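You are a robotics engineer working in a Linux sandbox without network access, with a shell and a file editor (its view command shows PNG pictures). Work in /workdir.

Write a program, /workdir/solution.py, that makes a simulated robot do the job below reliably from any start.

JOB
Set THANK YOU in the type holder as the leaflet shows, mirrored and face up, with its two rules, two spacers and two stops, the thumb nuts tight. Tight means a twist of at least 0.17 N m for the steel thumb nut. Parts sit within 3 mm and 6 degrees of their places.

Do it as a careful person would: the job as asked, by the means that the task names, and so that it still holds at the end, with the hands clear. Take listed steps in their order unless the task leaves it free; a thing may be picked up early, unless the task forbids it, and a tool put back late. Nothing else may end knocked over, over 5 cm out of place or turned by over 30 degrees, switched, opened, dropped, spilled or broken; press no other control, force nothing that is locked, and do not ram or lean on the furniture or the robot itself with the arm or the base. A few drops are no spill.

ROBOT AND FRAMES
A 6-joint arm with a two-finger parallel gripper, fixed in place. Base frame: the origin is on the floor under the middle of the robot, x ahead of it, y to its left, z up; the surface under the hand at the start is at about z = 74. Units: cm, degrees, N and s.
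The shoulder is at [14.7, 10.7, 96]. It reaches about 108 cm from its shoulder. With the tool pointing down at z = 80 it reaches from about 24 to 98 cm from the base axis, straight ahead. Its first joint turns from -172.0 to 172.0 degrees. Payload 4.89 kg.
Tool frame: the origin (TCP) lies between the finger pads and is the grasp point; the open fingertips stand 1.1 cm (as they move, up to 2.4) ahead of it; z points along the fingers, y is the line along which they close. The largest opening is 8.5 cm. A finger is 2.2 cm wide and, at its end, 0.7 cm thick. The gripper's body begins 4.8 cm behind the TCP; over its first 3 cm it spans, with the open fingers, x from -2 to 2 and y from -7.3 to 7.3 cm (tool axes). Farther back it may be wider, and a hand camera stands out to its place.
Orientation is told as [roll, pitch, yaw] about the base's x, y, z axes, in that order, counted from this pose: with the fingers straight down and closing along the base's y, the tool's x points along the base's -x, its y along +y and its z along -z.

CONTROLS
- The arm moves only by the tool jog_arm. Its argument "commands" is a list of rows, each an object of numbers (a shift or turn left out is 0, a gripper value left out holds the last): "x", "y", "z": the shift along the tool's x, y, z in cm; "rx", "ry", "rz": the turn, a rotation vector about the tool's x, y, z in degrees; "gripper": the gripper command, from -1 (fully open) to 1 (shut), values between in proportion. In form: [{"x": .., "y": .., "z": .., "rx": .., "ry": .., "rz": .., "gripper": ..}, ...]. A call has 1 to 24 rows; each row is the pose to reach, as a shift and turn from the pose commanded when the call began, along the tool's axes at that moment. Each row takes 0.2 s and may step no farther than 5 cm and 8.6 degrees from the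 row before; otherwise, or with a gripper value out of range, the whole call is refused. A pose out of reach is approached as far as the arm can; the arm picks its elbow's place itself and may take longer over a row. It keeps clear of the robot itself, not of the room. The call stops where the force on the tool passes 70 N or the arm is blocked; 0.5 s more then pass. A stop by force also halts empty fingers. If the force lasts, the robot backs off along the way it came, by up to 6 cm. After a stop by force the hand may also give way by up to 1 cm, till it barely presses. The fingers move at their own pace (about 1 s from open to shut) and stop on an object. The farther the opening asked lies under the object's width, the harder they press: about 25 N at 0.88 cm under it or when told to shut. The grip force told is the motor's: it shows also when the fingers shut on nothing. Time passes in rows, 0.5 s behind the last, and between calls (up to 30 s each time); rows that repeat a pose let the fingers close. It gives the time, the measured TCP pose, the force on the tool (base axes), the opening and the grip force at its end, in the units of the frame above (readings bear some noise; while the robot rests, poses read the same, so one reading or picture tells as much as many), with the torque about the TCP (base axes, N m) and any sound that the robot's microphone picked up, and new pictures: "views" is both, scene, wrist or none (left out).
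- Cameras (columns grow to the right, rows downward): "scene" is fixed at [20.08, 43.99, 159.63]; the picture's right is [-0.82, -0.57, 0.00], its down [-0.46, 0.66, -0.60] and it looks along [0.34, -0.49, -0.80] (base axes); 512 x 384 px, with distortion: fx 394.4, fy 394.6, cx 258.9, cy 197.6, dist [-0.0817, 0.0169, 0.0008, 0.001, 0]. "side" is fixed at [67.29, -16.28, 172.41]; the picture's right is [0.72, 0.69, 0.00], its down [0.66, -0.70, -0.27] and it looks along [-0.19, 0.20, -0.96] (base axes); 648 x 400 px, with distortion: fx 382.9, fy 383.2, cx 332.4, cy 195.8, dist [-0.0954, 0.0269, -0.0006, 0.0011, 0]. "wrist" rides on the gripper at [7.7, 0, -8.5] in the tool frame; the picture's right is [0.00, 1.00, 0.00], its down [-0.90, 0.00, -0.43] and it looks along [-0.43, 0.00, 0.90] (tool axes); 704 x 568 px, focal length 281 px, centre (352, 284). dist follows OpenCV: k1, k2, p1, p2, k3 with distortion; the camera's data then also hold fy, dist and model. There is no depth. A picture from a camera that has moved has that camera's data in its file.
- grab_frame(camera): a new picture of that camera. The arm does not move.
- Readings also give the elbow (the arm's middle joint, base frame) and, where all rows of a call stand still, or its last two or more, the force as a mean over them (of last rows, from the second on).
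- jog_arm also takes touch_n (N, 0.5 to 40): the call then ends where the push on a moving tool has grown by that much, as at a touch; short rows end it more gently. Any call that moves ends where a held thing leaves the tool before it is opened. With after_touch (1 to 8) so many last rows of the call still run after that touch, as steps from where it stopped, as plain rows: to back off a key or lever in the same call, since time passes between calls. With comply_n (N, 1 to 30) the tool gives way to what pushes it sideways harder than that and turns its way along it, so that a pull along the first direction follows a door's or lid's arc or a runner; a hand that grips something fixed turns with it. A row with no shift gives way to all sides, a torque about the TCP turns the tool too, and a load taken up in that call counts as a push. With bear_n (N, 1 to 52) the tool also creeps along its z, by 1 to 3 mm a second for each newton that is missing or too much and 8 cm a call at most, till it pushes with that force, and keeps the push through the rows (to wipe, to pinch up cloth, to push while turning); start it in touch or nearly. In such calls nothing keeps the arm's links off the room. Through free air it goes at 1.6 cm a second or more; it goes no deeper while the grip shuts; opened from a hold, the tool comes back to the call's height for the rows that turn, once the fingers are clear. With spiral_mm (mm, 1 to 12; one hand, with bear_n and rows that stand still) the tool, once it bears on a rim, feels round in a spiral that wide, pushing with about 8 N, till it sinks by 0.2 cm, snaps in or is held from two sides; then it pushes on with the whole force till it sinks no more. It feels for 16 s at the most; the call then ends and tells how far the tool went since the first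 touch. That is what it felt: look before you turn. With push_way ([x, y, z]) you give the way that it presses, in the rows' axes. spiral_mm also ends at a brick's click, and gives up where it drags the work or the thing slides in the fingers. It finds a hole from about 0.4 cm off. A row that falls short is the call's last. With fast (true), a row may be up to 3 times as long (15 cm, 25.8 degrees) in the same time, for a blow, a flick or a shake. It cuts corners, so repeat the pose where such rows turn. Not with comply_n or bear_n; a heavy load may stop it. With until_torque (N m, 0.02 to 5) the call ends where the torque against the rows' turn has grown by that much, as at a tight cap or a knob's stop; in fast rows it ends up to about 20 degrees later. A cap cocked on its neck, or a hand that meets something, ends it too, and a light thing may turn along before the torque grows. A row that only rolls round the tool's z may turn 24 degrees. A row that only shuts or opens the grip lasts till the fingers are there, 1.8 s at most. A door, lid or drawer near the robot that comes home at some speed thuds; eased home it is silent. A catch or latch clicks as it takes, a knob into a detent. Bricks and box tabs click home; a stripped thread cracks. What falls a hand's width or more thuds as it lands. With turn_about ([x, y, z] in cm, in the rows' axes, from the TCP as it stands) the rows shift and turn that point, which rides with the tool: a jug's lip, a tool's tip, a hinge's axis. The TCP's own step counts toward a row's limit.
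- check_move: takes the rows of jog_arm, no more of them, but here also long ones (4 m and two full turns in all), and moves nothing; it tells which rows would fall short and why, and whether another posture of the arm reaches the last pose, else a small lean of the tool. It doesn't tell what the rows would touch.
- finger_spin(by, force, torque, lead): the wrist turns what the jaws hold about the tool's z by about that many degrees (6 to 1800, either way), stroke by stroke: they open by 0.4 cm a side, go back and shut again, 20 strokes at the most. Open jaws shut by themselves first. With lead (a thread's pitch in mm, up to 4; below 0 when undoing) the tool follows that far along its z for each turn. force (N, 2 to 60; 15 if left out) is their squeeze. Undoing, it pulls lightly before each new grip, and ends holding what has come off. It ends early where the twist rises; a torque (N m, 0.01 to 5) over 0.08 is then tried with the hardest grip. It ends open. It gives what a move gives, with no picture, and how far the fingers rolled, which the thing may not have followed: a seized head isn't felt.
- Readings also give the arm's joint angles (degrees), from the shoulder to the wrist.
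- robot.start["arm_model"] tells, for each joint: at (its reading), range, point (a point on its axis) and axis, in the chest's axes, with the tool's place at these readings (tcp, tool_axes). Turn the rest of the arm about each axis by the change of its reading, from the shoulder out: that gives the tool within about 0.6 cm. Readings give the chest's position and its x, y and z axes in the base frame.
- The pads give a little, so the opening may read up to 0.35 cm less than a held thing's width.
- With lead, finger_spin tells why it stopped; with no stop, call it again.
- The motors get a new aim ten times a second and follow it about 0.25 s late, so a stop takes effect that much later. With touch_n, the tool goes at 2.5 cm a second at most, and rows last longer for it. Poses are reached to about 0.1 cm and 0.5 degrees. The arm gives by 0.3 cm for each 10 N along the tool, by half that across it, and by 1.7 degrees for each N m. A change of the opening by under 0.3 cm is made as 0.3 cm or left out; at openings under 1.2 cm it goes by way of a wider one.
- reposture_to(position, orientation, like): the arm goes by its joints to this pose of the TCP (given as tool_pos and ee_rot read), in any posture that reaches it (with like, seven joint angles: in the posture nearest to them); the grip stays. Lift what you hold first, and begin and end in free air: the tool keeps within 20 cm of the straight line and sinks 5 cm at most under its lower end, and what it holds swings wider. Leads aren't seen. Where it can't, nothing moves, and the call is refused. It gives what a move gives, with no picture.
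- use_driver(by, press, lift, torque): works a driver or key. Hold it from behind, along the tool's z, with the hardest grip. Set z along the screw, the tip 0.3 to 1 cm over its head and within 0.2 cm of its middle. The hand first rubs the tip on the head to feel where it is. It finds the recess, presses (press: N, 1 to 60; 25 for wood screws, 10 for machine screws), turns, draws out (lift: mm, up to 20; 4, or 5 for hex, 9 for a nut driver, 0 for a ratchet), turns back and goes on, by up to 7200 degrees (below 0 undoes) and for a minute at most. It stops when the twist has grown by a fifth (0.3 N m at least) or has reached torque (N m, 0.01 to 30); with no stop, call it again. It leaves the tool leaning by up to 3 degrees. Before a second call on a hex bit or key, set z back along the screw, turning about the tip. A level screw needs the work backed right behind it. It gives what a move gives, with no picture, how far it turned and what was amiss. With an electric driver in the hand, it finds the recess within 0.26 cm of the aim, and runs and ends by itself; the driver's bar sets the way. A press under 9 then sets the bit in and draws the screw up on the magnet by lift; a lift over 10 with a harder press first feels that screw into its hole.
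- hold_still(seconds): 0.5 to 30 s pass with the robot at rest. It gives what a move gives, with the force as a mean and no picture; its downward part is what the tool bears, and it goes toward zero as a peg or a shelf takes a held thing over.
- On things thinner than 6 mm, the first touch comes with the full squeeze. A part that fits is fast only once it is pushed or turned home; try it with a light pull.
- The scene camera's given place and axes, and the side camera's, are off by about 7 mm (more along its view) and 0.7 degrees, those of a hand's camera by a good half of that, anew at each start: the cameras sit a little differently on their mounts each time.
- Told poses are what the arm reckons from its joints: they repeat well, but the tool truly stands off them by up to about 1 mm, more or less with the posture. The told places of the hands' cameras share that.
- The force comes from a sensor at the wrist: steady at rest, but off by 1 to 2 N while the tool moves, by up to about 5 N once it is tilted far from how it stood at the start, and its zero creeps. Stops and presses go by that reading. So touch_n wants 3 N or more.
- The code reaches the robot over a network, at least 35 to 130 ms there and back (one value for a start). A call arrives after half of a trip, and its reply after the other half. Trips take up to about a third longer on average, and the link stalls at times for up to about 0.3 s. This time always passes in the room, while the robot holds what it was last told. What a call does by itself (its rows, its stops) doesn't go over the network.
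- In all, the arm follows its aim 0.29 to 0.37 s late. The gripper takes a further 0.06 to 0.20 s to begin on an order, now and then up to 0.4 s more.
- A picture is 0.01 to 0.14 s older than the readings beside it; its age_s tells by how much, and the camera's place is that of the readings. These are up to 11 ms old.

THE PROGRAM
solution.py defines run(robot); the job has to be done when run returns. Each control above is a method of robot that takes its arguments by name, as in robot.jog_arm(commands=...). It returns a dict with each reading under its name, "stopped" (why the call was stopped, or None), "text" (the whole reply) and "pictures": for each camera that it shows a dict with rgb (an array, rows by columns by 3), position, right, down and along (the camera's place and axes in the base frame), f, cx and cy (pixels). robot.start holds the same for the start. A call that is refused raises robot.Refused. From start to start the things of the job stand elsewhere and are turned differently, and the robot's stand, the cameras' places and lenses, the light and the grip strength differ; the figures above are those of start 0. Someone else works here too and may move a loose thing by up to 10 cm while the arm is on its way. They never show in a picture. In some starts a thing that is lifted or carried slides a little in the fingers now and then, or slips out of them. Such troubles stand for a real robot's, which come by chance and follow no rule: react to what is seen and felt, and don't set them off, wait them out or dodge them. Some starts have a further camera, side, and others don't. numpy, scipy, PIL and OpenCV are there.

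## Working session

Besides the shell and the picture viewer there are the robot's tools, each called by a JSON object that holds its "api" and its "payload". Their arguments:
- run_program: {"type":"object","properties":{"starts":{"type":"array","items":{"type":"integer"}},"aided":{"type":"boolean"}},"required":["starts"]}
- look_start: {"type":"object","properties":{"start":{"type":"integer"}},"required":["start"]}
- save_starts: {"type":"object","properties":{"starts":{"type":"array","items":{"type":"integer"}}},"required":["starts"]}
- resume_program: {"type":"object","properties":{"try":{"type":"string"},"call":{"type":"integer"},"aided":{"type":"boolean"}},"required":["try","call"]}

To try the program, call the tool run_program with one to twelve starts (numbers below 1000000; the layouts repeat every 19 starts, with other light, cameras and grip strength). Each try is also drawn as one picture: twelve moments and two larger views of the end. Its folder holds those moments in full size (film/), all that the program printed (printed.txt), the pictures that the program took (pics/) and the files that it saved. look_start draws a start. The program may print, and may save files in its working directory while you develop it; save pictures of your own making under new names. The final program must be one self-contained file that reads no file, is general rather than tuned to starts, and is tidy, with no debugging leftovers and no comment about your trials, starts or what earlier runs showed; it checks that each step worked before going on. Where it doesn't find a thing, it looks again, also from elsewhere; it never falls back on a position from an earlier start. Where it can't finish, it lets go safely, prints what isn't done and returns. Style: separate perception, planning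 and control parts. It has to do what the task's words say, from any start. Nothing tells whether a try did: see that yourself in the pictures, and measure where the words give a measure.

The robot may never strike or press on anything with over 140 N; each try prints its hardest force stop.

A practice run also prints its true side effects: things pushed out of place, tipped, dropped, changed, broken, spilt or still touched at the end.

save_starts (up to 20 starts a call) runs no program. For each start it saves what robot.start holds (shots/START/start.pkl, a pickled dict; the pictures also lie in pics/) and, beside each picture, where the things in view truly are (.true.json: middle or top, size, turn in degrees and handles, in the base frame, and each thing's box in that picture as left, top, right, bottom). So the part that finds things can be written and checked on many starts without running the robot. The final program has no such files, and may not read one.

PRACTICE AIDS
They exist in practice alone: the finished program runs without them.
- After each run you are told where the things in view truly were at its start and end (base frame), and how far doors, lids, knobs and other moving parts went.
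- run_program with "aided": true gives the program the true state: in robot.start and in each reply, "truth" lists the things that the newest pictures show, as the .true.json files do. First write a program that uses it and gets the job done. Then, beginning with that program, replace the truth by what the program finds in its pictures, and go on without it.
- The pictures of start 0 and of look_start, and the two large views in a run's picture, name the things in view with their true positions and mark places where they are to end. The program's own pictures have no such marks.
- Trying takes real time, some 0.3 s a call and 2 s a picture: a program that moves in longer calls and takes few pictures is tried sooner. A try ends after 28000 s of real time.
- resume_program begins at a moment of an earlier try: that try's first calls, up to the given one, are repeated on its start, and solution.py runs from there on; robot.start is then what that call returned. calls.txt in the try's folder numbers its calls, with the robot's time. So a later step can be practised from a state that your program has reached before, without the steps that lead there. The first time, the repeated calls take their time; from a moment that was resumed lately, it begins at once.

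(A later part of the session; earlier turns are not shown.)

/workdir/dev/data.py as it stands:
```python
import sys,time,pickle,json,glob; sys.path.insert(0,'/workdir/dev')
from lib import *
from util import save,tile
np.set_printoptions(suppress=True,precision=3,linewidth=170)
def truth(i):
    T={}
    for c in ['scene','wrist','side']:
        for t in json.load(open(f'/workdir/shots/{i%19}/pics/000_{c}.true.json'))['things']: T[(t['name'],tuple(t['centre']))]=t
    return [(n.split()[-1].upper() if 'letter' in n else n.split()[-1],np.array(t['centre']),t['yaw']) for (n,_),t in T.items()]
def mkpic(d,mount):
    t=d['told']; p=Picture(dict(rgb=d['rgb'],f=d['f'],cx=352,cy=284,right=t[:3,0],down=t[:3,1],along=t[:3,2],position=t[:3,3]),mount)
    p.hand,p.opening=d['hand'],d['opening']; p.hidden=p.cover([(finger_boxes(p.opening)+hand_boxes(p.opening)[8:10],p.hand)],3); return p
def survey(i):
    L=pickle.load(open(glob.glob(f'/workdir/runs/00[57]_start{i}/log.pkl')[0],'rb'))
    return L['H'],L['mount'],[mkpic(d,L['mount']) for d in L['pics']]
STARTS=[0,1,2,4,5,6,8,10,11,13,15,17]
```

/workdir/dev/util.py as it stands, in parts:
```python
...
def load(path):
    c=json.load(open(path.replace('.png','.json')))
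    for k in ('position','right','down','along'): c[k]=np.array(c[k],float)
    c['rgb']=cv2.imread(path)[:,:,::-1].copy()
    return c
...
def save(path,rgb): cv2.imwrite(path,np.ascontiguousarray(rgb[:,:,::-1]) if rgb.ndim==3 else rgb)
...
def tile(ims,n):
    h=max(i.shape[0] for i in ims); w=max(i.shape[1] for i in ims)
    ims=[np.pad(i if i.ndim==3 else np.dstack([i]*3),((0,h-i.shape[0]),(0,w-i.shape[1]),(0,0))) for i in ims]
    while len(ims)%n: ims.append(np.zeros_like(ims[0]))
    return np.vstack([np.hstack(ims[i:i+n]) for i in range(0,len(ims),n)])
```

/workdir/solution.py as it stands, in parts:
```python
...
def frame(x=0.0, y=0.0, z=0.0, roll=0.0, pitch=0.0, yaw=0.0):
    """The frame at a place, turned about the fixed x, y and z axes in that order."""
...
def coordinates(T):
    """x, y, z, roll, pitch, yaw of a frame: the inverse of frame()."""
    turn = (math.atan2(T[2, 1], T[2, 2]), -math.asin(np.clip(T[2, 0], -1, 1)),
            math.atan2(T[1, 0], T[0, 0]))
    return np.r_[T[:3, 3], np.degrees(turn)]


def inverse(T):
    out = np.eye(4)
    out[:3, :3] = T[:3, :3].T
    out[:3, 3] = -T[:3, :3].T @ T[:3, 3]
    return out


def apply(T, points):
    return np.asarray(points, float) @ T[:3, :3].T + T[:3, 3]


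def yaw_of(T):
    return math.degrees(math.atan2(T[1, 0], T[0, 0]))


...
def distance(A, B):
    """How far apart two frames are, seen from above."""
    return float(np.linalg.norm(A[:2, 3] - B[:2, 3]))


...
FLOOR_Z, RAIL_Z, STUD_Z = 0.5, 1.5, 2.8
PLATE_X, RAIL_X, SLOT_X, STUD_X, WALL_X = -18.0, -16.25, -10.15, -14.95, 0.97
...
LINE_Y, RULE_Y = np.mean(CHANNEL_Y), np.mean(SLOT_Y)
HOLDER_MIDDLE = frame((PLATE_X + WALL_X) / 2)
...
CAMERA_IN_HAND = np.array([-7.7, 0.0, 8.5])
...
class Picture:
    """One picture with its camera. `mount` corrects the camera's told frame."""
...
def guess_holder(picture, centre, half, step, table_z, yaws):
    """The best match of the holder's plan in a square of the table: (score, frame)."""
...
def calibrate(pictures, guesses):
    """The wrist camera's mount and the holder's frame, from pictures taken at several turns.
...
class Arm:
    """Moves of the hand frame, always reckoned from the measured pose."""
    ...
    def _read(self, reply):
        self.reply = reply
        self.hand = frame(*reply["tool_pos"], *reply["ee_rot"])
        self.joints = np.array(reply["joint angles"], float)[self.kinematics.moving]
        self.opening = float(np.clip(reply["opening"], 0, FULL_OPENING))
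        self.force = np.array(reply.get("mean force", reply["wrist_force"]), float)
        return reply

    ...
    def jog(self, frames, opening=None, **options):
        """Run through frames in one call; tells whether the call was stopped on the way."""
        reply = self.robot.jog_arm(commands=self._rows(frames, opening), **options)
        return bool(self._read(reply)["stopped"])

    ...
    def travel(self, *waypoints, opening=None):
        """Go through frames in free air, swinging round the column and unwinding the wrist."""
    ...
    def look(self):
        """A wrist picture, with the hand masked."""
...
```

View /workdir/pics/t.png

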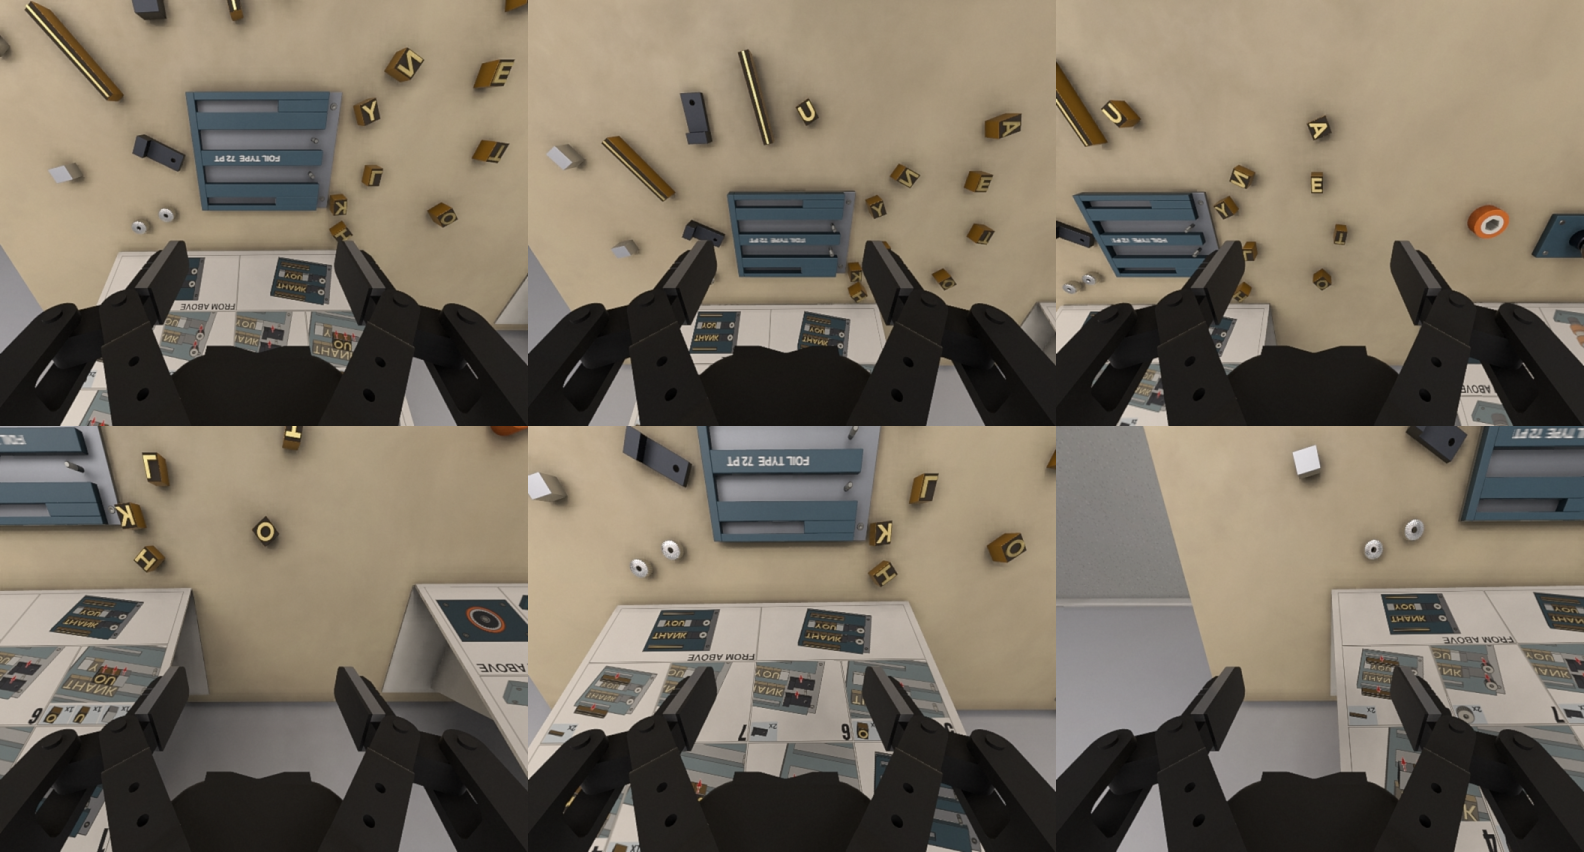

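```bash
cd /workdir; cat > dev/common_main.py <<'E'


import pickle
LOG=open("log.txt","w")
def log(*a): LOG.write(" ".join(map(str,a))+"\n"); LOG.flush()
np.set_printoptions(suppress=True,precision=3,linewidth=170)
PICS=[]
def dump(**k):
    pickle.dump(dict(k,pics=[dict(rgb=p.rgb,told=p.told,hand=p.hand,opening=p.opening,f=p.focal[0],tag=getattr(p,'tag','')) for p in PICS]),open('log.pkl','wb'))
def camera_at(point,yaw,pitch=0):
    T=frame(yaw=yaw,pitch=pitch); T[:3,3]=np.array(point)-T[:3,:3]@CAMERA_IN_HAND
    return T
def snap(arm,tag=''):
    p=arm.look(); p.tag=tag; PICS.append(p); return p
def setup(robot):
    arm=Arm(robot); k=arm.kinematics
    sc,H=guess_holder(Picture(robot.start['pictures']['scene']),np.array([50,0.]),100,0.6,74,range(0,360,5))
    def view(target,h,yaw,pitch=0):
        arm.travel(camera_at([*target[:2],74+h],yaw,pitch)); return snap(arm,'cal')
    M=H@HOLDER_MIDDLE; y0=yaw_of(H)
    pic=view(apply(M,[0,-3,0]),30,y0+90)
    sc,H=guess_holder(pic,M[:2,3],24,0.3,74,np.r_[y0-10:y0+11:2])
    M=H@HOLDER_MIDDLE; y0=yaw_of(H); pics=[pic]; G=[H]
    for off,h,yaw,pitch in [((-3,0),20,0,0),((0,1),24,90,20),((3,0),20,180,0),((0,-7),18,90,-18),((-20,-12),24,90,0),((20,-12),24,90,0)]:
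        pic=view(apply(M,[*off,0]),h,y0+yaw,pitch)
        sc,T=guess_holder(pic,M[:2,3],16,0.2,74,np.r_[y0-3:y0+4:1.5]); pics.append(pic); G.append(T)
    arm.mount,H,sup=calibrate(pics,G); log('CAL',coordinates(arm.mount),coordinates(H),sup)
    H[2,3]=74.0
    return arm,H
def things(robot):
    out={}
    for t in robot.start['truth']:
        n=t['name']; n=n.split()[-1].upper() if 'letter' in n else n.split()[-1]
        T=frame(*t['centre'][:2],74,yaw=t['yaw'])
        if all(distance(T,o)>1 for o in out.get(n,[])): out.setdefault(n,[]).append(T)
    return out
def line(A,B,step):
    n=max(1,math.ceil(np.linalg.norm(B[:3,3]-A[:3,3])/step-1e-6))
    out=[]
    for i in range(n):
        T=B.copy(); T[:3,3]=A[:3,3]+(B[:3,3]-A[:3,3])*(i+1)/n; out.append(T)
    return out
def up(T,dz): return frame(z=dz)@T
E
cat > dev/m1.py <<'E'
def pick(arm,T,x,tip,width,open_to):
    G=T@frame(x,0,tip+2.4)
    arm.travel(up(arm.hand,max(0,88-arm.hand[2,3])),up(G,10),opening=open_to)
    arm.travel(G)
    arm.jog([arm.hand],opening=width-0.9)
    log('grip',arm.opening,arm.reply['gripper_force'],coordinates(inverse(G)@arm.hand))
    held=inverse(arm.hand)@T; held=frame(held[0,3],0,held[2,3])
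    arm.travel(up(G,8))
    return held
def run(robot):
    arm,H=setup(robot); TT=things(robot); iH=inverse(H)
    held=pick(arm,TT['T'][0],0,1.15,2.54,4.5)
    def rel(): return coordinates(iH@arm.hand@held)
    for dy in [0,0.05,-0.05,0.1,-0.1,0.15,-0.15,0.0,0.07,-0.07]:
        P=H@frame(-3,LINE_Y+dy,FLOOR_Z)@inverse(held)
        arm.travel(up(P,5)); arm.travel(up(P,1.4)); a=rel()
        if dy==0: snap(arm,'hover')
        f0=arm.force
        s=arm.jog(line(arm.hand,up(arm.hand,-1.7),0.25),touch_n=4)
        log('dy',dy,'hover',a,'end',rel(),s,arm.force-f0,arm.reply['torque'])
        arm.travel(up(arm.hand,3))
    for dy in [0.2,-0.2]:
        P=H@frame(-3,LINE_Y+dy,FLOOR_Z)@inverse(held)
        arm.travel(up(P,5)); arm.travel(up(P,1.2)); a=rel(); t=arm.reply['t']
        s=arm.jog([arm.hand]*2,bear_n=8,spiral_mm=4)
        log('spiral',dy,a,rel(),s,arm.force,arm.reply['t']-t,arm.reply['text'][:600])
        if dy>0: arm.travel(up(arm.hand,3))
    snap(arm,'in')
    arm.jog([up(arm.hand,0.15)]*2); log('lift',rel(),arm.force)
    s=arm.jog(line(arm.hand,arm.hand@frame(2.6),0.25),touch_n=4); log('slide',rel(),s,arm.force)
    snap(arm,'slid')
    arm.jog([arm.hand],opening=3.3); log('open',rel(),arm.force,arm.opening)
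    arm.travel(up(arm.hand,4)); snap(arm,'after')
    dump(H=H,mount=arm.mount)
E
cat src/*.py dev/common_main.py dev/m1.py > solution.py
```

```text
(no output)
```

{"api": "run_program", "payload": {"starts": [0], "aided": true}}

```text
start 0: the program ran to its end; ended at 109 s after 74 calls; force stops 0; side effects: none; picture: runs/008_start0/film.png
truly, at the start (base frame, cm): brass letter t middle [61.2, 32.0, 75.2], turned -98.0 degrees; brass letter h middle [73.8, 14.1, 75.2], turned -139.0 degrees; brass letter a middle [45.2, 28.8, 75.2], turned 22.0 degrees; brass letter n middle [51.6, 17.8, 75.2], turned 153.0 degrees; brass letter k middle [69.0, 12.9, 75.2], turned 96.0 degrees; blank spacer middle [48.9, -29.1, 75.0], turned -58.0 degrees; brass letter y middle [56.4, 14.6, 75.2], turned 115.0 degrees; brass letter o middle [70.7, 29.1, 75.2], turned 130.0 degrees; brass letter u middle [43.5, 3.8, 75.2], turned 122.0 degrees; blank spacer middle [64.1, -26.3, 75.0], turned -166.0 degrees; brass rule middle [50.7, -19.2, 75.2], turned 35.0 degrees; line stop middle [44.2, -10.3, 75.0], turned 2.0 degrees; brass rule middle [42.3, -2.2, 75.2], turned 13.0 degrees; line stop middle [61.6, -12.4, 75.0], turned -118.0 degrees; steel thumb nut middle [73.0, -18.1, 74.6], turned 49.0 degrees; steel thumb nut middle [70.8, -13.3, 74.6], turned 33.0 degrees
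truly, at the end (base frame, cm): brass letter t middle [64.3, -5.7, 75.8], turned -90.0 degrees; brass letter h middle [73.8, 14.1, 75.2], turned -139.0 degrees; brass letter a middle [45.2, 28.8, 75.2], turned 22.0 degrees; brass letter n middle [51.6, 17.8, 75.2], turned 153.0 degrees; brass letter k middle [69.0, 12.9, 75.2], turned 96.0 degrees; blank spacer middle [48.9, -29.1, 75.0], turned -58.0 degrees; brass letter y middle [56.4, 14.6, 75.2], turned 115.0 degrees; brass letter o middle [70.7, 29.1, 75.2], turned 130.0 degrees; brass letter u middle [43.5, 3.8, 75.2], turned 122.0 degrees; blank spacer middle [64.1, -26.3, 75.0], turned -166.0 degrees; brass rule middle [50.7, -19.2, 75.2], turned 35.0 degrees; line stop middle [44.2, -10.3, 75.0], turned 2.0 degrees; brass rule middle [42.3, -2.2, 75.2], turned 13.0 degrees; line stop middle [61.6, -12.4, 75.0], turned -118.0 degrees; steel thumb nut middle [73.0, -18.1, 74.6], turned 49.0 degrees; steel thumb nut middle [70.8, -13.3, 74.6], turned 33.0 degrees
```

```bash
cd /workdir; cat runs/008_start0/log.txt; cat > dev/show.py <<'E'
from data import *
import sys
L=pickle.load(open(sys.argv[1]+'/log.pkl','rb'))
sel=sys.argv[2].split(',')
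P=[d for i,d in enumerate(L['pics']) if d['tag'] in sel or str(i) in sel]
crop=eval(sys.argv[3]) if len(sys.argv)>3 else (0,704,0,568)
z=float(sys.argv[4]) if len(sys.argv)>4 else 1
ims=[cv2.resize(d['rgb'][crop[2]:crop[3],crop[0]:crop[1]],None,fx=z,fy=z,interpolation=cv2.INTER_CUBIC if z>1 else cv2.INTER_AREA) for d in P]
save('/workdir/pics/t.png',tile(ims,max(1,min(len(ims),1600//ims[0].shape[1]))))
E
python dev/show.py runs/008_start0 hover,in,slid,after "(152,552,130,480)" 1.5
```

```text
CAL [ 0.247  0.504 -0.216 -0.011 -0.317  0.133] [ 62.044  -6.593  74.074   0.     -0.    -89.955] 0.9189247311827957
grip 2.52 20.6 [ 0.031 -0.006 -0.01   0.2   -0.1    0.2  ]
dy 0 hover [-2.989  2.341  1.91   0.2   -0.    -0.045] end [-2.999  2.311  0.56   0.2   -0.    -0.045] True [ 0.3 -0.1  1. ] [-0.02, 0.06, 0.01]
dy 0.05 hover [-3.019  2.409  1.96   0.    -0.    -0.045] end [-3.009  2.312  1.38  -0.1   -0.    -0.045] True [-1.3  0.1 -0.4] [-0.05, 0.06, 0.0]
dy -0.05 hover [-2.949  2.259  1.86   0.    -0.    -0.045] end [-2.969  2.279  0.56   0.    -0.    -0.045] True [0.  0.3 1. ] [-0.07, -0.03, 0.02]
dy 0.1 hover [-3.009  2.382  1.83  -0.1   -0.    -0.045] end [-2.989  2.31   1.38  -0.3   -0.    -0.045] True [-2.  -0.4 -0.9] [0.01, 0.12, 0.01]
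dy -0.1 hover [-3.029  2.237  1.94   0.3   -0.    -0.045] end [-3.009  2.277  0.56   0.3   -0.    -0.045] True [0.  0.6 1.1] [-0.07, 0.04, 0.03]
dy 0.15 hover [-2.965  2.522  1.8   -0.1    0.1   -0.045] end [-2.975  2.512  1.55  -0.1    0.1   -0.045] True [0.1 0.  1.2] [-0.04, 0.05, 0.02]
dy -0.15 hover [-3.025  2.122  1.87  -0.1    0.1   -0.045] end [-3.015  2.239  1.35   0.     0.1   -0.045] True [ 1.   0.3 -0.5] [-0.01, -0.03, -0.01]
dy 0.0 hover [-2.965  2.352  1.9   -0.1    0.1   -0.045] end [-2.985  2.312  1.34  -0.1    0.1   -0.045] True [-0.5 -0.2 -0.3] [0.03, -0.01, 0.01]
dy 0.07 hover [-2.975  2.302  1.88  -0.1    0.1   -0.045] end [-2.995  2.322  0.54  -0.1    0.1   -0.045] True [ 0.1 -0.2  1.6] [-0.04, 0.0, 0.01]
dy -0.07 hover [-2.949  2.311  1.86   0.2   -0.    -0.045] end [-2.945  2.291  0.55   0.2    0.1   -0.045] True [-0.2  0.   0.5] [0.0, 0.05, 0.0]
spiral 0.2 [-2.981  2.541  1.69   0.2    0.2   -0.045] [-2.837  2.258  0.47  -0.5    0.3   -0.045] True [-0.92  0.44  5.82] 5.099999999999994 t: 91.0
tool_pos: [64.33, -3.81, 78.01]
ee_rot: [-0.5, 0.3, -90.0]
wrist_force: [-0.4, 0.4, 1.0]
mean force: [-0.92, 0.44, 5.82]
torque: [-0.04, 0.0, 0.01]
opening: 2.52
gripper_force: 20.9
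joint angles: [-17.0, 31.2, 0.0, 108.9, 139.5, 89.9, 73.0]
elbow: [27.2, -5.8, 132.38]
joints allow a turn about the tool's z of: [100.0, -240.0]
the tool went since the first touch: [-0.23, -0.15, -1.05]
chest position: [0.0, 0.01, 95.98]
chest axes: [[1.0, 0.0, 0.0], [0.0, 1.0, 0.0], [0.0, 0.0, 1.0]]
stopped in row 2: it sank and bears again, or is held from two sides; the commanded pose is now the measur
spiral -0.2 [-3.095  2.151  1.77   0.2    0.1   -0.045] [-2.999  2.316  0.42  -0.2   -0.    -0.045] True [ 1.31 -0.39  6.33] 8.5 t: 102.8
tool_pos: [64.37, -3.63, 77.96]
ee_rot: [-0.2, 0.0, -90.0]
wrist_force: [0.2, 0.6, 0.8]
mean force: [1.31, -0.39, 6.33]
torque: [-0.07, 0.0, -0.01]
opening: 2.52
gripper_force: 20.9
joint angles: [-16.8, 31.1, 0.0, 109.2, 140.1, 90.1, 73.2]
elbow: [27.22, -5.7, 132.42]
joints allow a turn about the tool's z of: [100.0, -240.0]
the tool went since the first touch: [0.08, -0.01, -0.02]
chest position: [0.0, 0.01, 95.98]
chest axes: [[1.0, 0.0, 0.0], [0.0, 1.0, 0.0], [0.0, 0.0, 1.0]]
stopped in row 2: it sank and bears again, or is held from two sides; the commanded pose is now the measu
lift [-2.993  2.29   0.51  -0.3   -0.1   -0.045] [ 0.1  0.3 -0.6]
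slide [-0.849  2.298  0.58  -0.3   -0.    -0.045] True [-0.1  1.6  0.1]
open [-0.849  2.305  0.58  -0.2   -0.    -0.045] [0.09 0.74 0.21] 3.28
```

View /workdir/pics/t.png

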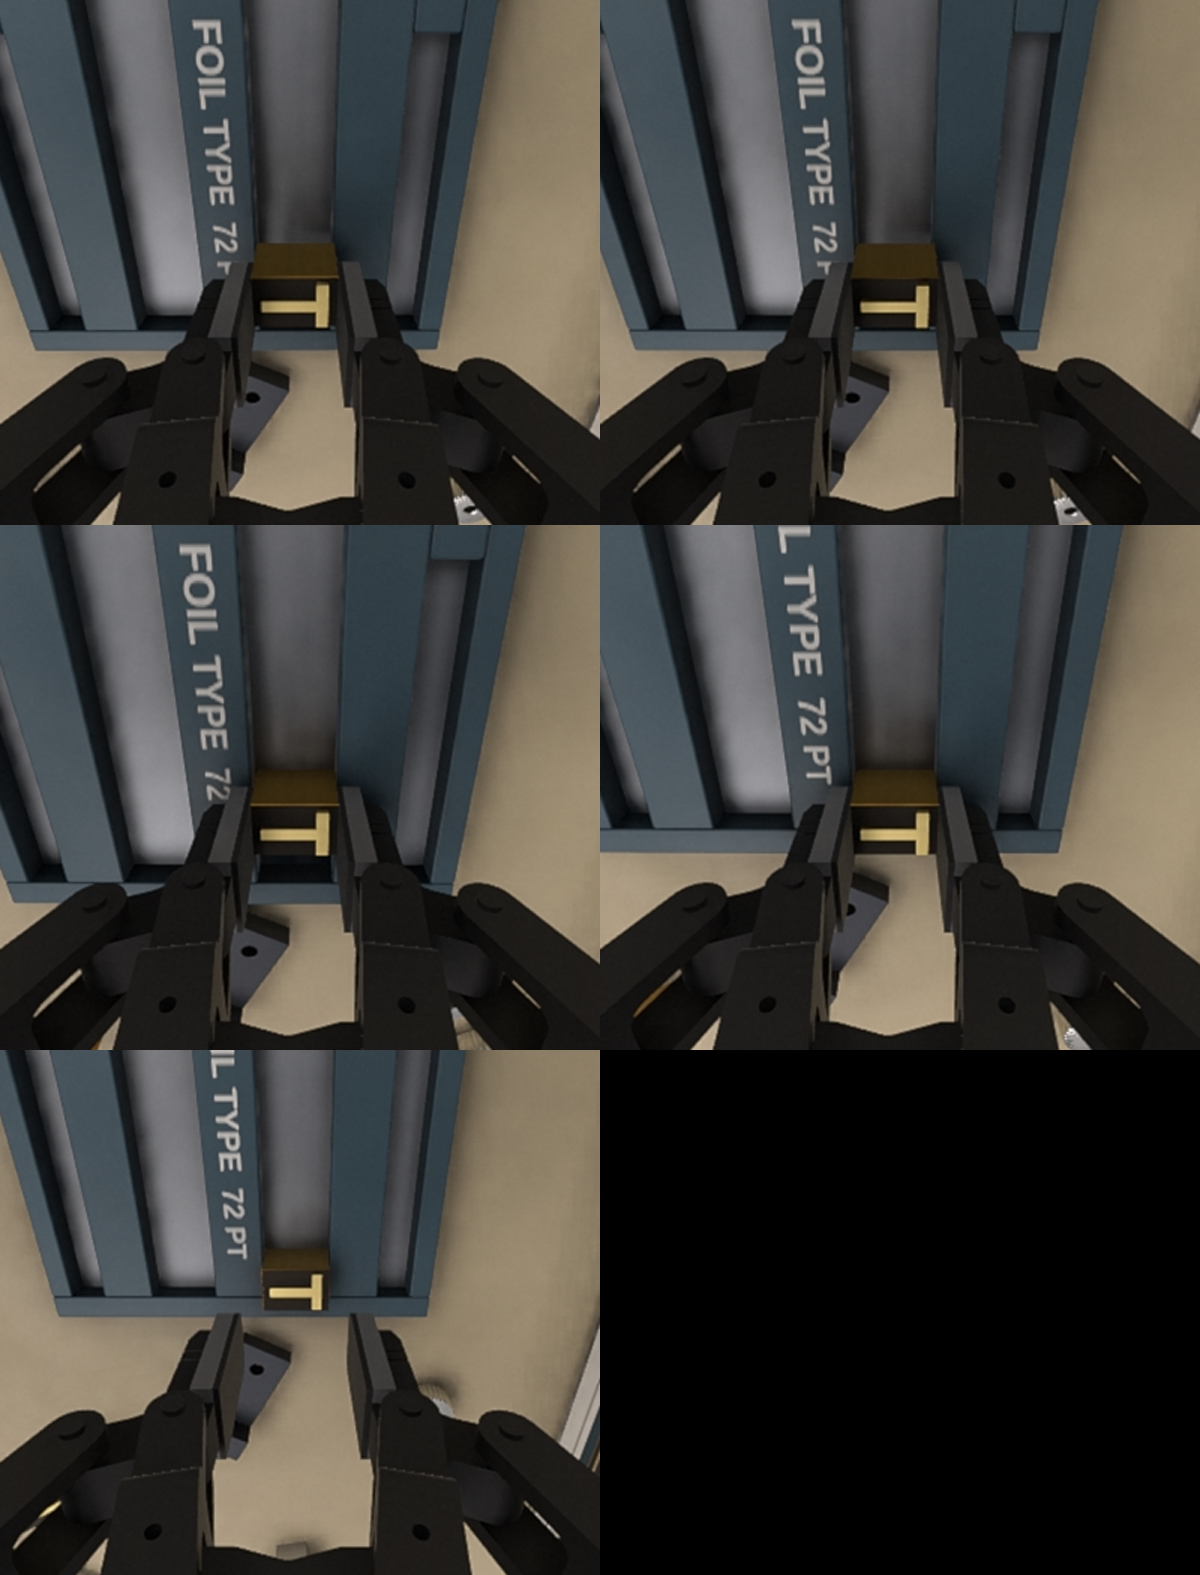

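```bash
cd /workdir; cat > dev/m2.py <<'E'
def pick(arm,T,x,tip,width,open_to):
    G=T@frame(x,0,tip+2.4)
    arm.travel(up(arm.hand,max(0,88-arm.hand[2,3])),up(G,10),opening=open_to)
    arm.travel(G)
    arm.jog([arm.hand],opening=width-0.9)
    log('grip',arm.opening,arm.reply['gripper_force'],coordinates(inverse(G)@arm.hand))
    held=inverse(arm.hand)@T; held=frame(held[0,3],0,held[2,3])
    arm.travel(up(G,8))
    return held
def txt(arm):
    return ' | '.join(l for l in arm.reply['text'].split('\n') if not l.startswith(('chest','elbow','joint a','tool_pos','ee_rot')))
def run(robot):
    arm,H=setup(robot); TT=things(robot); iH=inverse(H)
    def rel(): return coordinates(iH@arm.hand@held)
    held=pick(arm,TT['stop'][0],1.7,1.15,2.5,4.5)
    for dx,dy in [(0,0),(0.1,0),(-0.1,0),(0.2,0),(-0.2,0),(0,0.1),(0,-0.1),(0.05,0),(-0.05,0),(0,0)]:
        P=H@frame(STUD_X+1.85+dx,LINE_Y+dy,FLOOR_Z)@inverse(held)
        arm.travel(up(P,5)); arm.travel(up(P,2.7)); a=rel()
        if dx==0 and dy==0: snap(arm,'hover')
        f0=arm.force
        s=arm.jog(line(arm.hand,up(arm.hand,-3),0.25),touch_n=5)
        log('d',dx,dy,'hover',a,'end',rel(),s,arm.force-f0,arm.reply['torque'])
        if dx or dy or len(PICS)<9: arm.travel(up(P,5))
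    if rel()[2]>0.7:
        arm.jog([arm.hand]*2,bear_n=8,spiral_mm=4); log(rel(),txt(arm))
    snap(arm,'in')
    arm.jog([arm.hand],opening=3.3); log('open',rel(),arm.force,arm.opening)
    arm.travel(up(arm.hand,4)); snap(arm,'after')
    N=TT['nut'][1].copy(); N=frame(*N[:3,3],yaw=-60)
    held=pick(arm,N,0,0.45,2.27,4.0)
    for dx,dy in [(0,0),(0.1,0),(-0.1,0),(0.2,0),(-0.2,0),(0,0.15),(0,-0.15),(0,0)]:
        P=H@frame(STUD_X+dx,LINE_Y+dy,STUD_Z)@inverse(held)
        arm.travel(up(P,3)); arm.travel(up(P,0.4)); a=rel()
        if dx==0 and dy==0: snap(arm,'hover')
        f0=arm.force
        s=arm.jog(line(arm.hand,up(arm.hand,-1.5),0.25),touch_n=5)
        log('d',dx,dy,'hover',a,'end',rel(),s,arm.force-f0,arm.reply['torque'])
        if dx or dy or len(PICS)<13: arm.travel(up(P,3))
    snap(arm,'in')
    for i in range(5):
        arm._read(robot.finger_spin(by=360 if i==0 else 1800,force=15,torque=0.28,lead=1.0)); log(rel(),txt(arm),list(arm.reply.keys()) if i==0 else ''); snap(arm,'spin')
        if arm.reply['stopped']: break
    arm.travel(up(arm.hand,4)); snap(arm,'after')
    R=TT['rule'][1]
    held=pick(arm,R,0,1.15,1.27,3.2)
    for dx,dy in [(0,0),(0.1,0),(-0.1,0),(0.2,0),(-0.2,0),(0,0.15),(0,-0.15),(0,0)]:
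        P=H@frame(SLOT_X/2+dx,RULE_Y+dy,FLOOR_Z)@inverse(held)
        arm.travel(up(P,4)); arm.travel(up(P,1.4)); a=rel()
        if dx==0 and dy==0: snap(arm,'hover')
        f0=arm.force
        s=arm.jog(line(arm.hand,up(arm.hand,-1.7),0.25),touch_n=8)
        log('d',dx,dy,'hover',a,'end',rel(),s,arm.force-f0,arm.reply['torque'])
        if dx or dy: arm.travel(up(P,4))
    arm.jog([arm.hand],opening=2.2); log('open',rel(),arm.force,arm.opening)
    arm.travel(up(arm.hand,4)); snap(arm,'after')
    dump(H=H,mount=arm.mount)
E
cat src/*.py dev/common_main.py dev/m2.py > solution.py
```

```text
(no output)
```

{"api": "run_program", "payload": {"starts": [0], "aided": true}}

```text
start 0: the program crashed; ended at 116 s after 77 calls; force stops 0; side effects: none; picture: runs/009_start0/film.png
truly, at the start (base frame, cm): brass letter t middle [61.2, 32.0, 75.2], turned -98.0 degrees; brass letter h middle [73.8, 14.1, 75.2], turned -139.0 degrees; brass letter a middle [45.2, 28.8, 75.2], turned 22.0 degrees; brass letter n middle [51.6, 17.8, 75.2], turned 153.0 degrees; brass letter k middle [69.0, 12.9, 75.2], turned 96.0 degrees; blank spacer middle [48.9, -29.1, 75.0], turned -58.0 degrees; brass letter y middle [56.4, 14.6, 75.2], turned 115.0 degrees; brass letter o middle [70.7, 29.1, 75.2], turned 130.0 degrees; brass letter u middle [43.5, 3.8, 75.2], turned 122.0 degrees; blank spacer middle [64.1, -26.3, 75.0], turned -166.0 degrees; brass rule middle [50.7, -19.2, 75.2], turned 35.0 degrees; line stop middle [44.2, -10.3, 75.0], turned 2.0 degrees; brass rule middle [42.3, -2.2, 75.2], turned 13.0 degrees; line stop middle [61.6, -12.4, 75.0], turned -118.0 degrees; steel thumb nut middle [73.0, -18.1, 74.6], turned 49.0 degrees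; steel thumb nut middle [70.8, -13.3, 74.6], turned 33.0 degrees
truly, at the end (base frame, cm): brass letter t middle [61.2, 32.0, 75.2], turned -98.0 degrees; brass letter h middle [73.8, 14.1, 75.2], turned -139.0 degrees; brass letter a middle [45.2, 28.8, 75.2], turned 22.0 degrees; brass letter n middle [51.6, 17.8, 75.2], turned 153.0 degrees; brass letter k middle [69.0, 12.9, 75.2], turned 96.0 degrees; blank spacer middle [48.9, -29.1, 75.0], turned -58.0 degrees; brass letter y middle [56.4, 14.6, 75.2], turned 115.0 degrees; brass letter o middle [70.7, 29.1, 75.2], turned 130.0 degrees; brass letter u middle [43.5, 3.8, 75.2], turned 122.0 degrees; blank spacer middle [64.1, -26.3, 75.0], turned -166.0 degrees; brass rule middle [50.7, -19.2, 75.2], turned 35.0 degrees; line stop middle [64.3, 6.5, 75.6], turned -90.0 degrees; brass rule middle [42.3, -2.2, 75.2], turned 13.0 degrees; line stop middle [61.6, -12.4, 75.0], turned -118.0 degrees; steel thumb nut middle [73.0, -18.1, 74.6], turned 49.0 degrees; steel thumb nut middle [64.3, 8.3, 76.7], turned 8.0 degrees
Traceback (most recent call last):
  File "solution.py", line 692, in run
    if dx or dy or len(PICS)<13: arm.travel(up(P,3))
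                                 ~~~~~~~~~~^^^^^^^^^
  File "solution.py", line 601, in travel
    raise Trouble("the arm was stopped on its way: " + str(self.reply["stopped"]))
<run_path>.Trouble: the arm was stopped on its way: stopped in row 2: the held thing left the tool; the commanded pose is now the measured one
```

```bash
cd /workdir; cat runs/009_start0/log.txt;  python dev/show.py runs/009_start0 hover,in,spin,after "(202,502,170,430)" 1.3
```

```text
CAL [ 0.252  0.495 -0.222 -0.034 -0.331  0.13 ] [ 62.042  -6.598  74.076   0.     -0.    -89.969] 0.9305376344086022
grip 2.56 21.0 [-0.018  0.041  0.05   0.     0.2    0.2  ]
d 0 0 hover [-13.08    2.299   3.211  -0.1    -0.1    -0.031] end [-13.08    2.319   0.591  -0.1    -0.1    -0.031] True [0.3 0.3 1.9] [-0.08, 0.06, 0.02]
d 0.1 0 hover [-12.97    2.319   3.171  -0.1    -0.1    -0.031] end [-13.04    2.322   1.461  -0.2    -0.1    -0.031] True [-0.3  0.8  0.7] [-0.04, 0.04, 0.0]
d -0.1 0 hover [-13.13    2.282   3.191  -0.2    -0.1    -0.031] end [-13.06    2.352   2.181  -0.2    -0.1    -0.031] True [-0.4  0.2 -0.4] [-0.04, -0.02, 0.0]
d 0.2 0 hover [-12.929   2.342   3.27   -0.2     0.2    -0.031] end [-13.009   2.302   1.21   -0.2     0.2    -0.031] True [-0.6  0.5  1.8] [0.01, 0.01, 0.02]
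d -0.2 0 hover [-13.323   2.272   3.237  -0.2     0.1    -0.031] end [-13.293   2.236   1.517  -0.3     0.1    -0.031] True [ 0.3 -0.3 -0.1] [-0.02, 0.06, 0.01]
d 0 0.1 hover [-13.107   2.452   3.194  -0.2    -0.     -0.031] end [-13.097   2.376   1.624  -0.3    -0.     -0.031] True [-1.4  0.2  1.2] [-0.01, 0.02, 0.01]
d 0 -0.1 hover [-13.089   2.201   3.21    0.1     0.2    -0.031] end [-13.059   2.221   1.35    0.1     0.2    -0.031] True [-0.2 -0.7  1.1] [-0.03, 0.0, 0.01]
d 0.05 0 hover [-13.093   2.271   3.247   0.1     0.1    -0.031] end [-13.073   2.271   1.317   0.1     0.1    -0.031] True [ 0.1 -1.   1.5] [-0.02, 0.0, 0.01]
d -0.05 0 hover [-13.074   2.282   3.148  -0.3    -0.2     0.469] end [-13.09    2.282   1.341  -0.3    -0.1     0.469] True [-0.2 -0.4  1.8] [0.0, 0.01, 0.01]
d 0 0 hover [-13.084   2.252   3.208  -0.2    -0.2    -0.031] end [-13.074   2.246   1.308  -0.3    -0.2    -0.031] True [-0.2 -0.4  0.9] [0.0, 0.06, 0.0]
[-12.978   2.275   0.739  -0.7     0.5     0.169] t: 96.0 | wrist_force: [-0.6, -0.1, 0.7] | mean force: [-0.02, -1.14, 6.36] | torque: [-0.08, 0.03, -0.01] | opening: 2.52 | gripper_force: 21.7 | joints allow a turn about the tool's z of: [90.0, -250.0] | the tool went since the first touch: [0.06, -0.1, -0.57] | stopped in row 2: it sank and bears again, or is held from two sides; the commanded pose is now the measured one
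open [-12.978   2.275   0.739  -0.7     0.5     0.169] [0.06 0.18 0.13] 3.31
grip 2.29 24.1 [-0.089  0.005  0.    -0.2   -0.     0.1  ]
d 0 0 hover [-15.012   2.361   3.27    0.1     0.1    -0.131] end [-14.947   2.306   2.45    0.     -0.     -0.131] True [-0.3 -1.6 -3.6] [-0.04, 0.01, -0.01]
d 0.1 0 hover [-14.827   2.296   3.25   -0.2    -0.     -0.131] end [-14.847   2.271   2.07   -0.3    -0.     -0.131] True [0.3 0.3 1.2] [-0.05, 0.13, 0.01]Traceback (most recent call last):
  File "/workdir/dev/show.py", line 3, in <module>
    L=pickle.load(open(sys.argv[1]+'/log.pkl','rb'))
                  ~~~~^^^^^^^^^^^^^^^^^^^^^^^^^^^^^
FileNotFoundError: [Errno 2] No such file or directory: 'runs/009_start0/log.pkl'
```

View /workdir/pics/t.png

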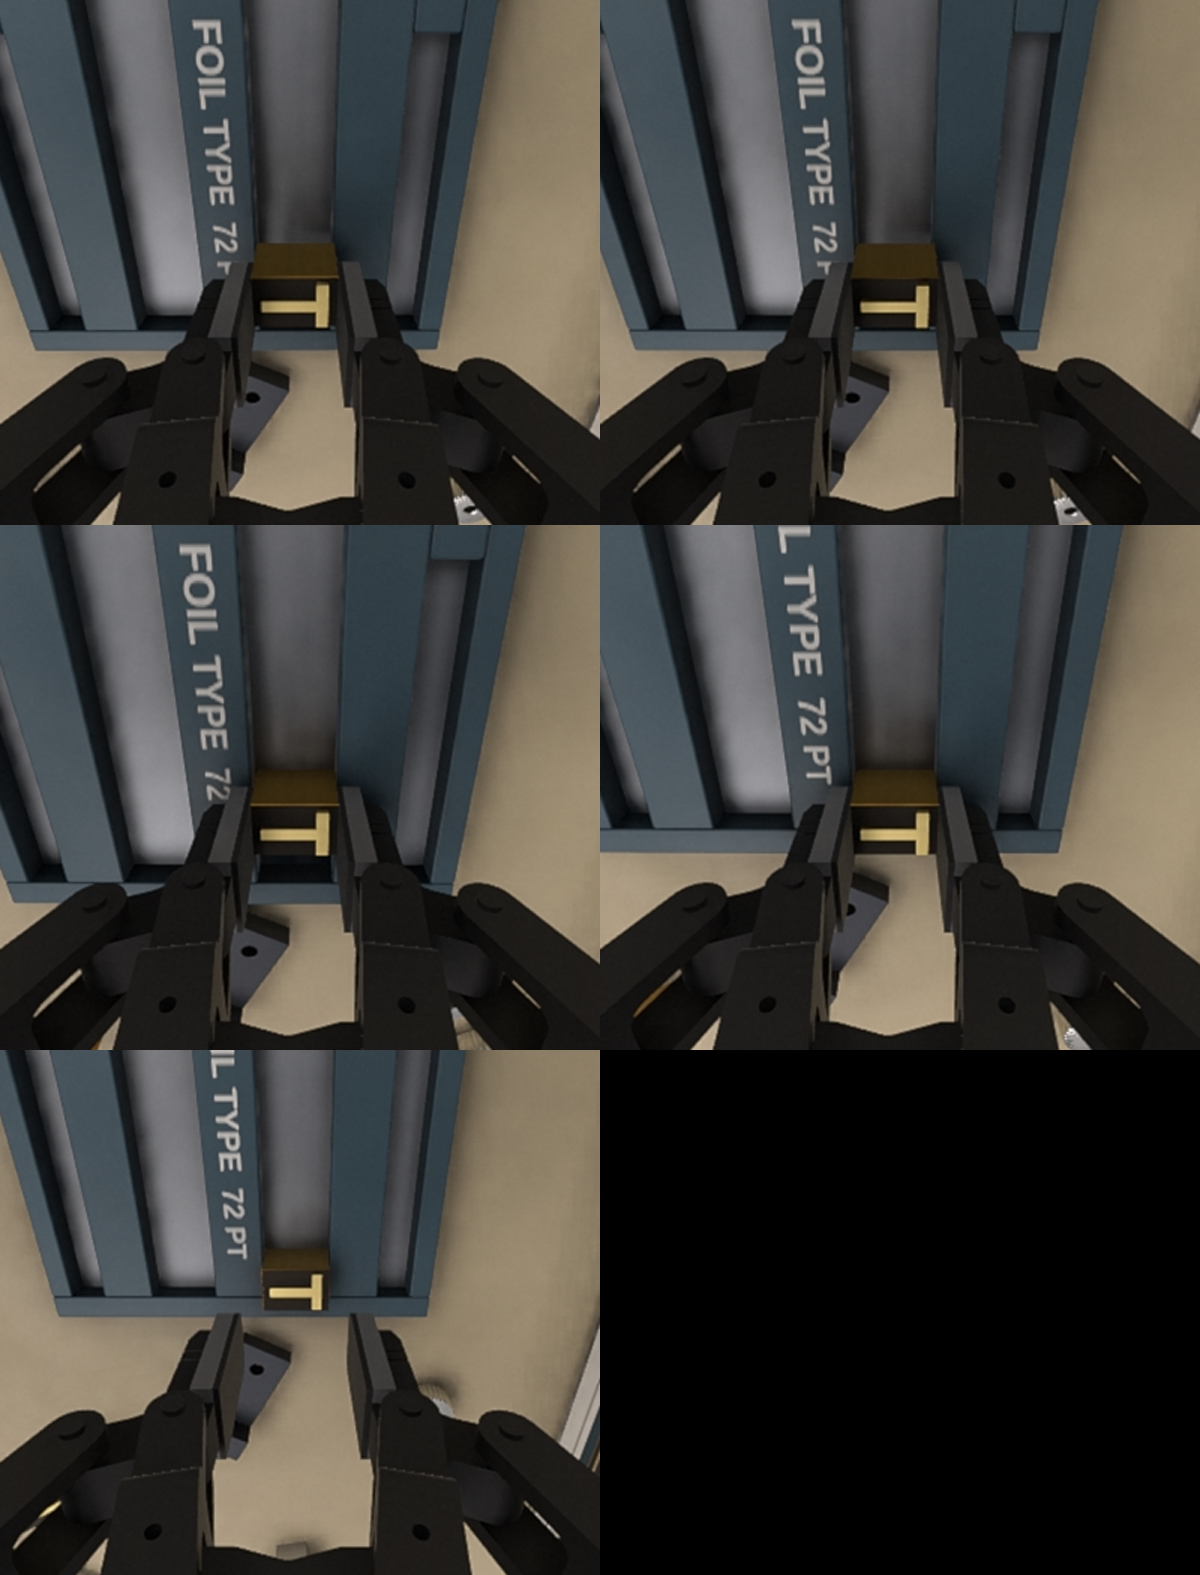

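```bash
cd /workdir; ls runs/009_start0/pics | tr '\n' ' '; cat > dev/showp.py <<'E'
from data import *
import sys
F=sorted(glob.glob(sys.argv[1]+'/pics/*wrist.png'))
F=eval('F['+sys.argv[2]+']') if ':' in sys.argv[2] else [F[int(i)] for i in sys.argv[2].split(',')]
crop=eval(sys.argv[3]) if len(sys.argv)>3 else (0,704,0,568)
z=float(sys.argv[4]) if len(sys.argv)>4 else 1
ims=[cv2.resize(cv2.imread(f)[crop[2]:crop[3],crop[0]:crop[1],::-1],None,fx=z,fy=z,interpolation=cv2.INTER_CUBIC if z>1 else cv2.INTER_AREA) for f in F]
ims=[np.uint8(255*(i/255.)**0.7) for i in ims]
save('/workdir/pics/t.png',tile(ims,max(1,min(len(ims),1600//ims[0].shape[1]))))
E
python dev/showp.py runs/009_start0 -5: "(272,432,190,390)" 2
```

```text
000_scene.json 000_scene.png 000_side.json 000_side.png 000_wrist.json 000_wrist.png 002_wrist.json 002_wrist.png 005_wrist.json 005_wrist.png 007_wrist.json 007_wrist.png 010_wrist.json 010_wrist.png 012_wrist.json 012_wrist.png 015_wrist.json 015_wrist.png 017_wrist.json 017_wrist.png 026_wrist.json 026_wrist.png 072_wrist.json 072_wrist.png 076_wrist.json 076_wrist.png 079_wrist.json 079_wrist.png 088_wrist.json 088_wrist.png 
```

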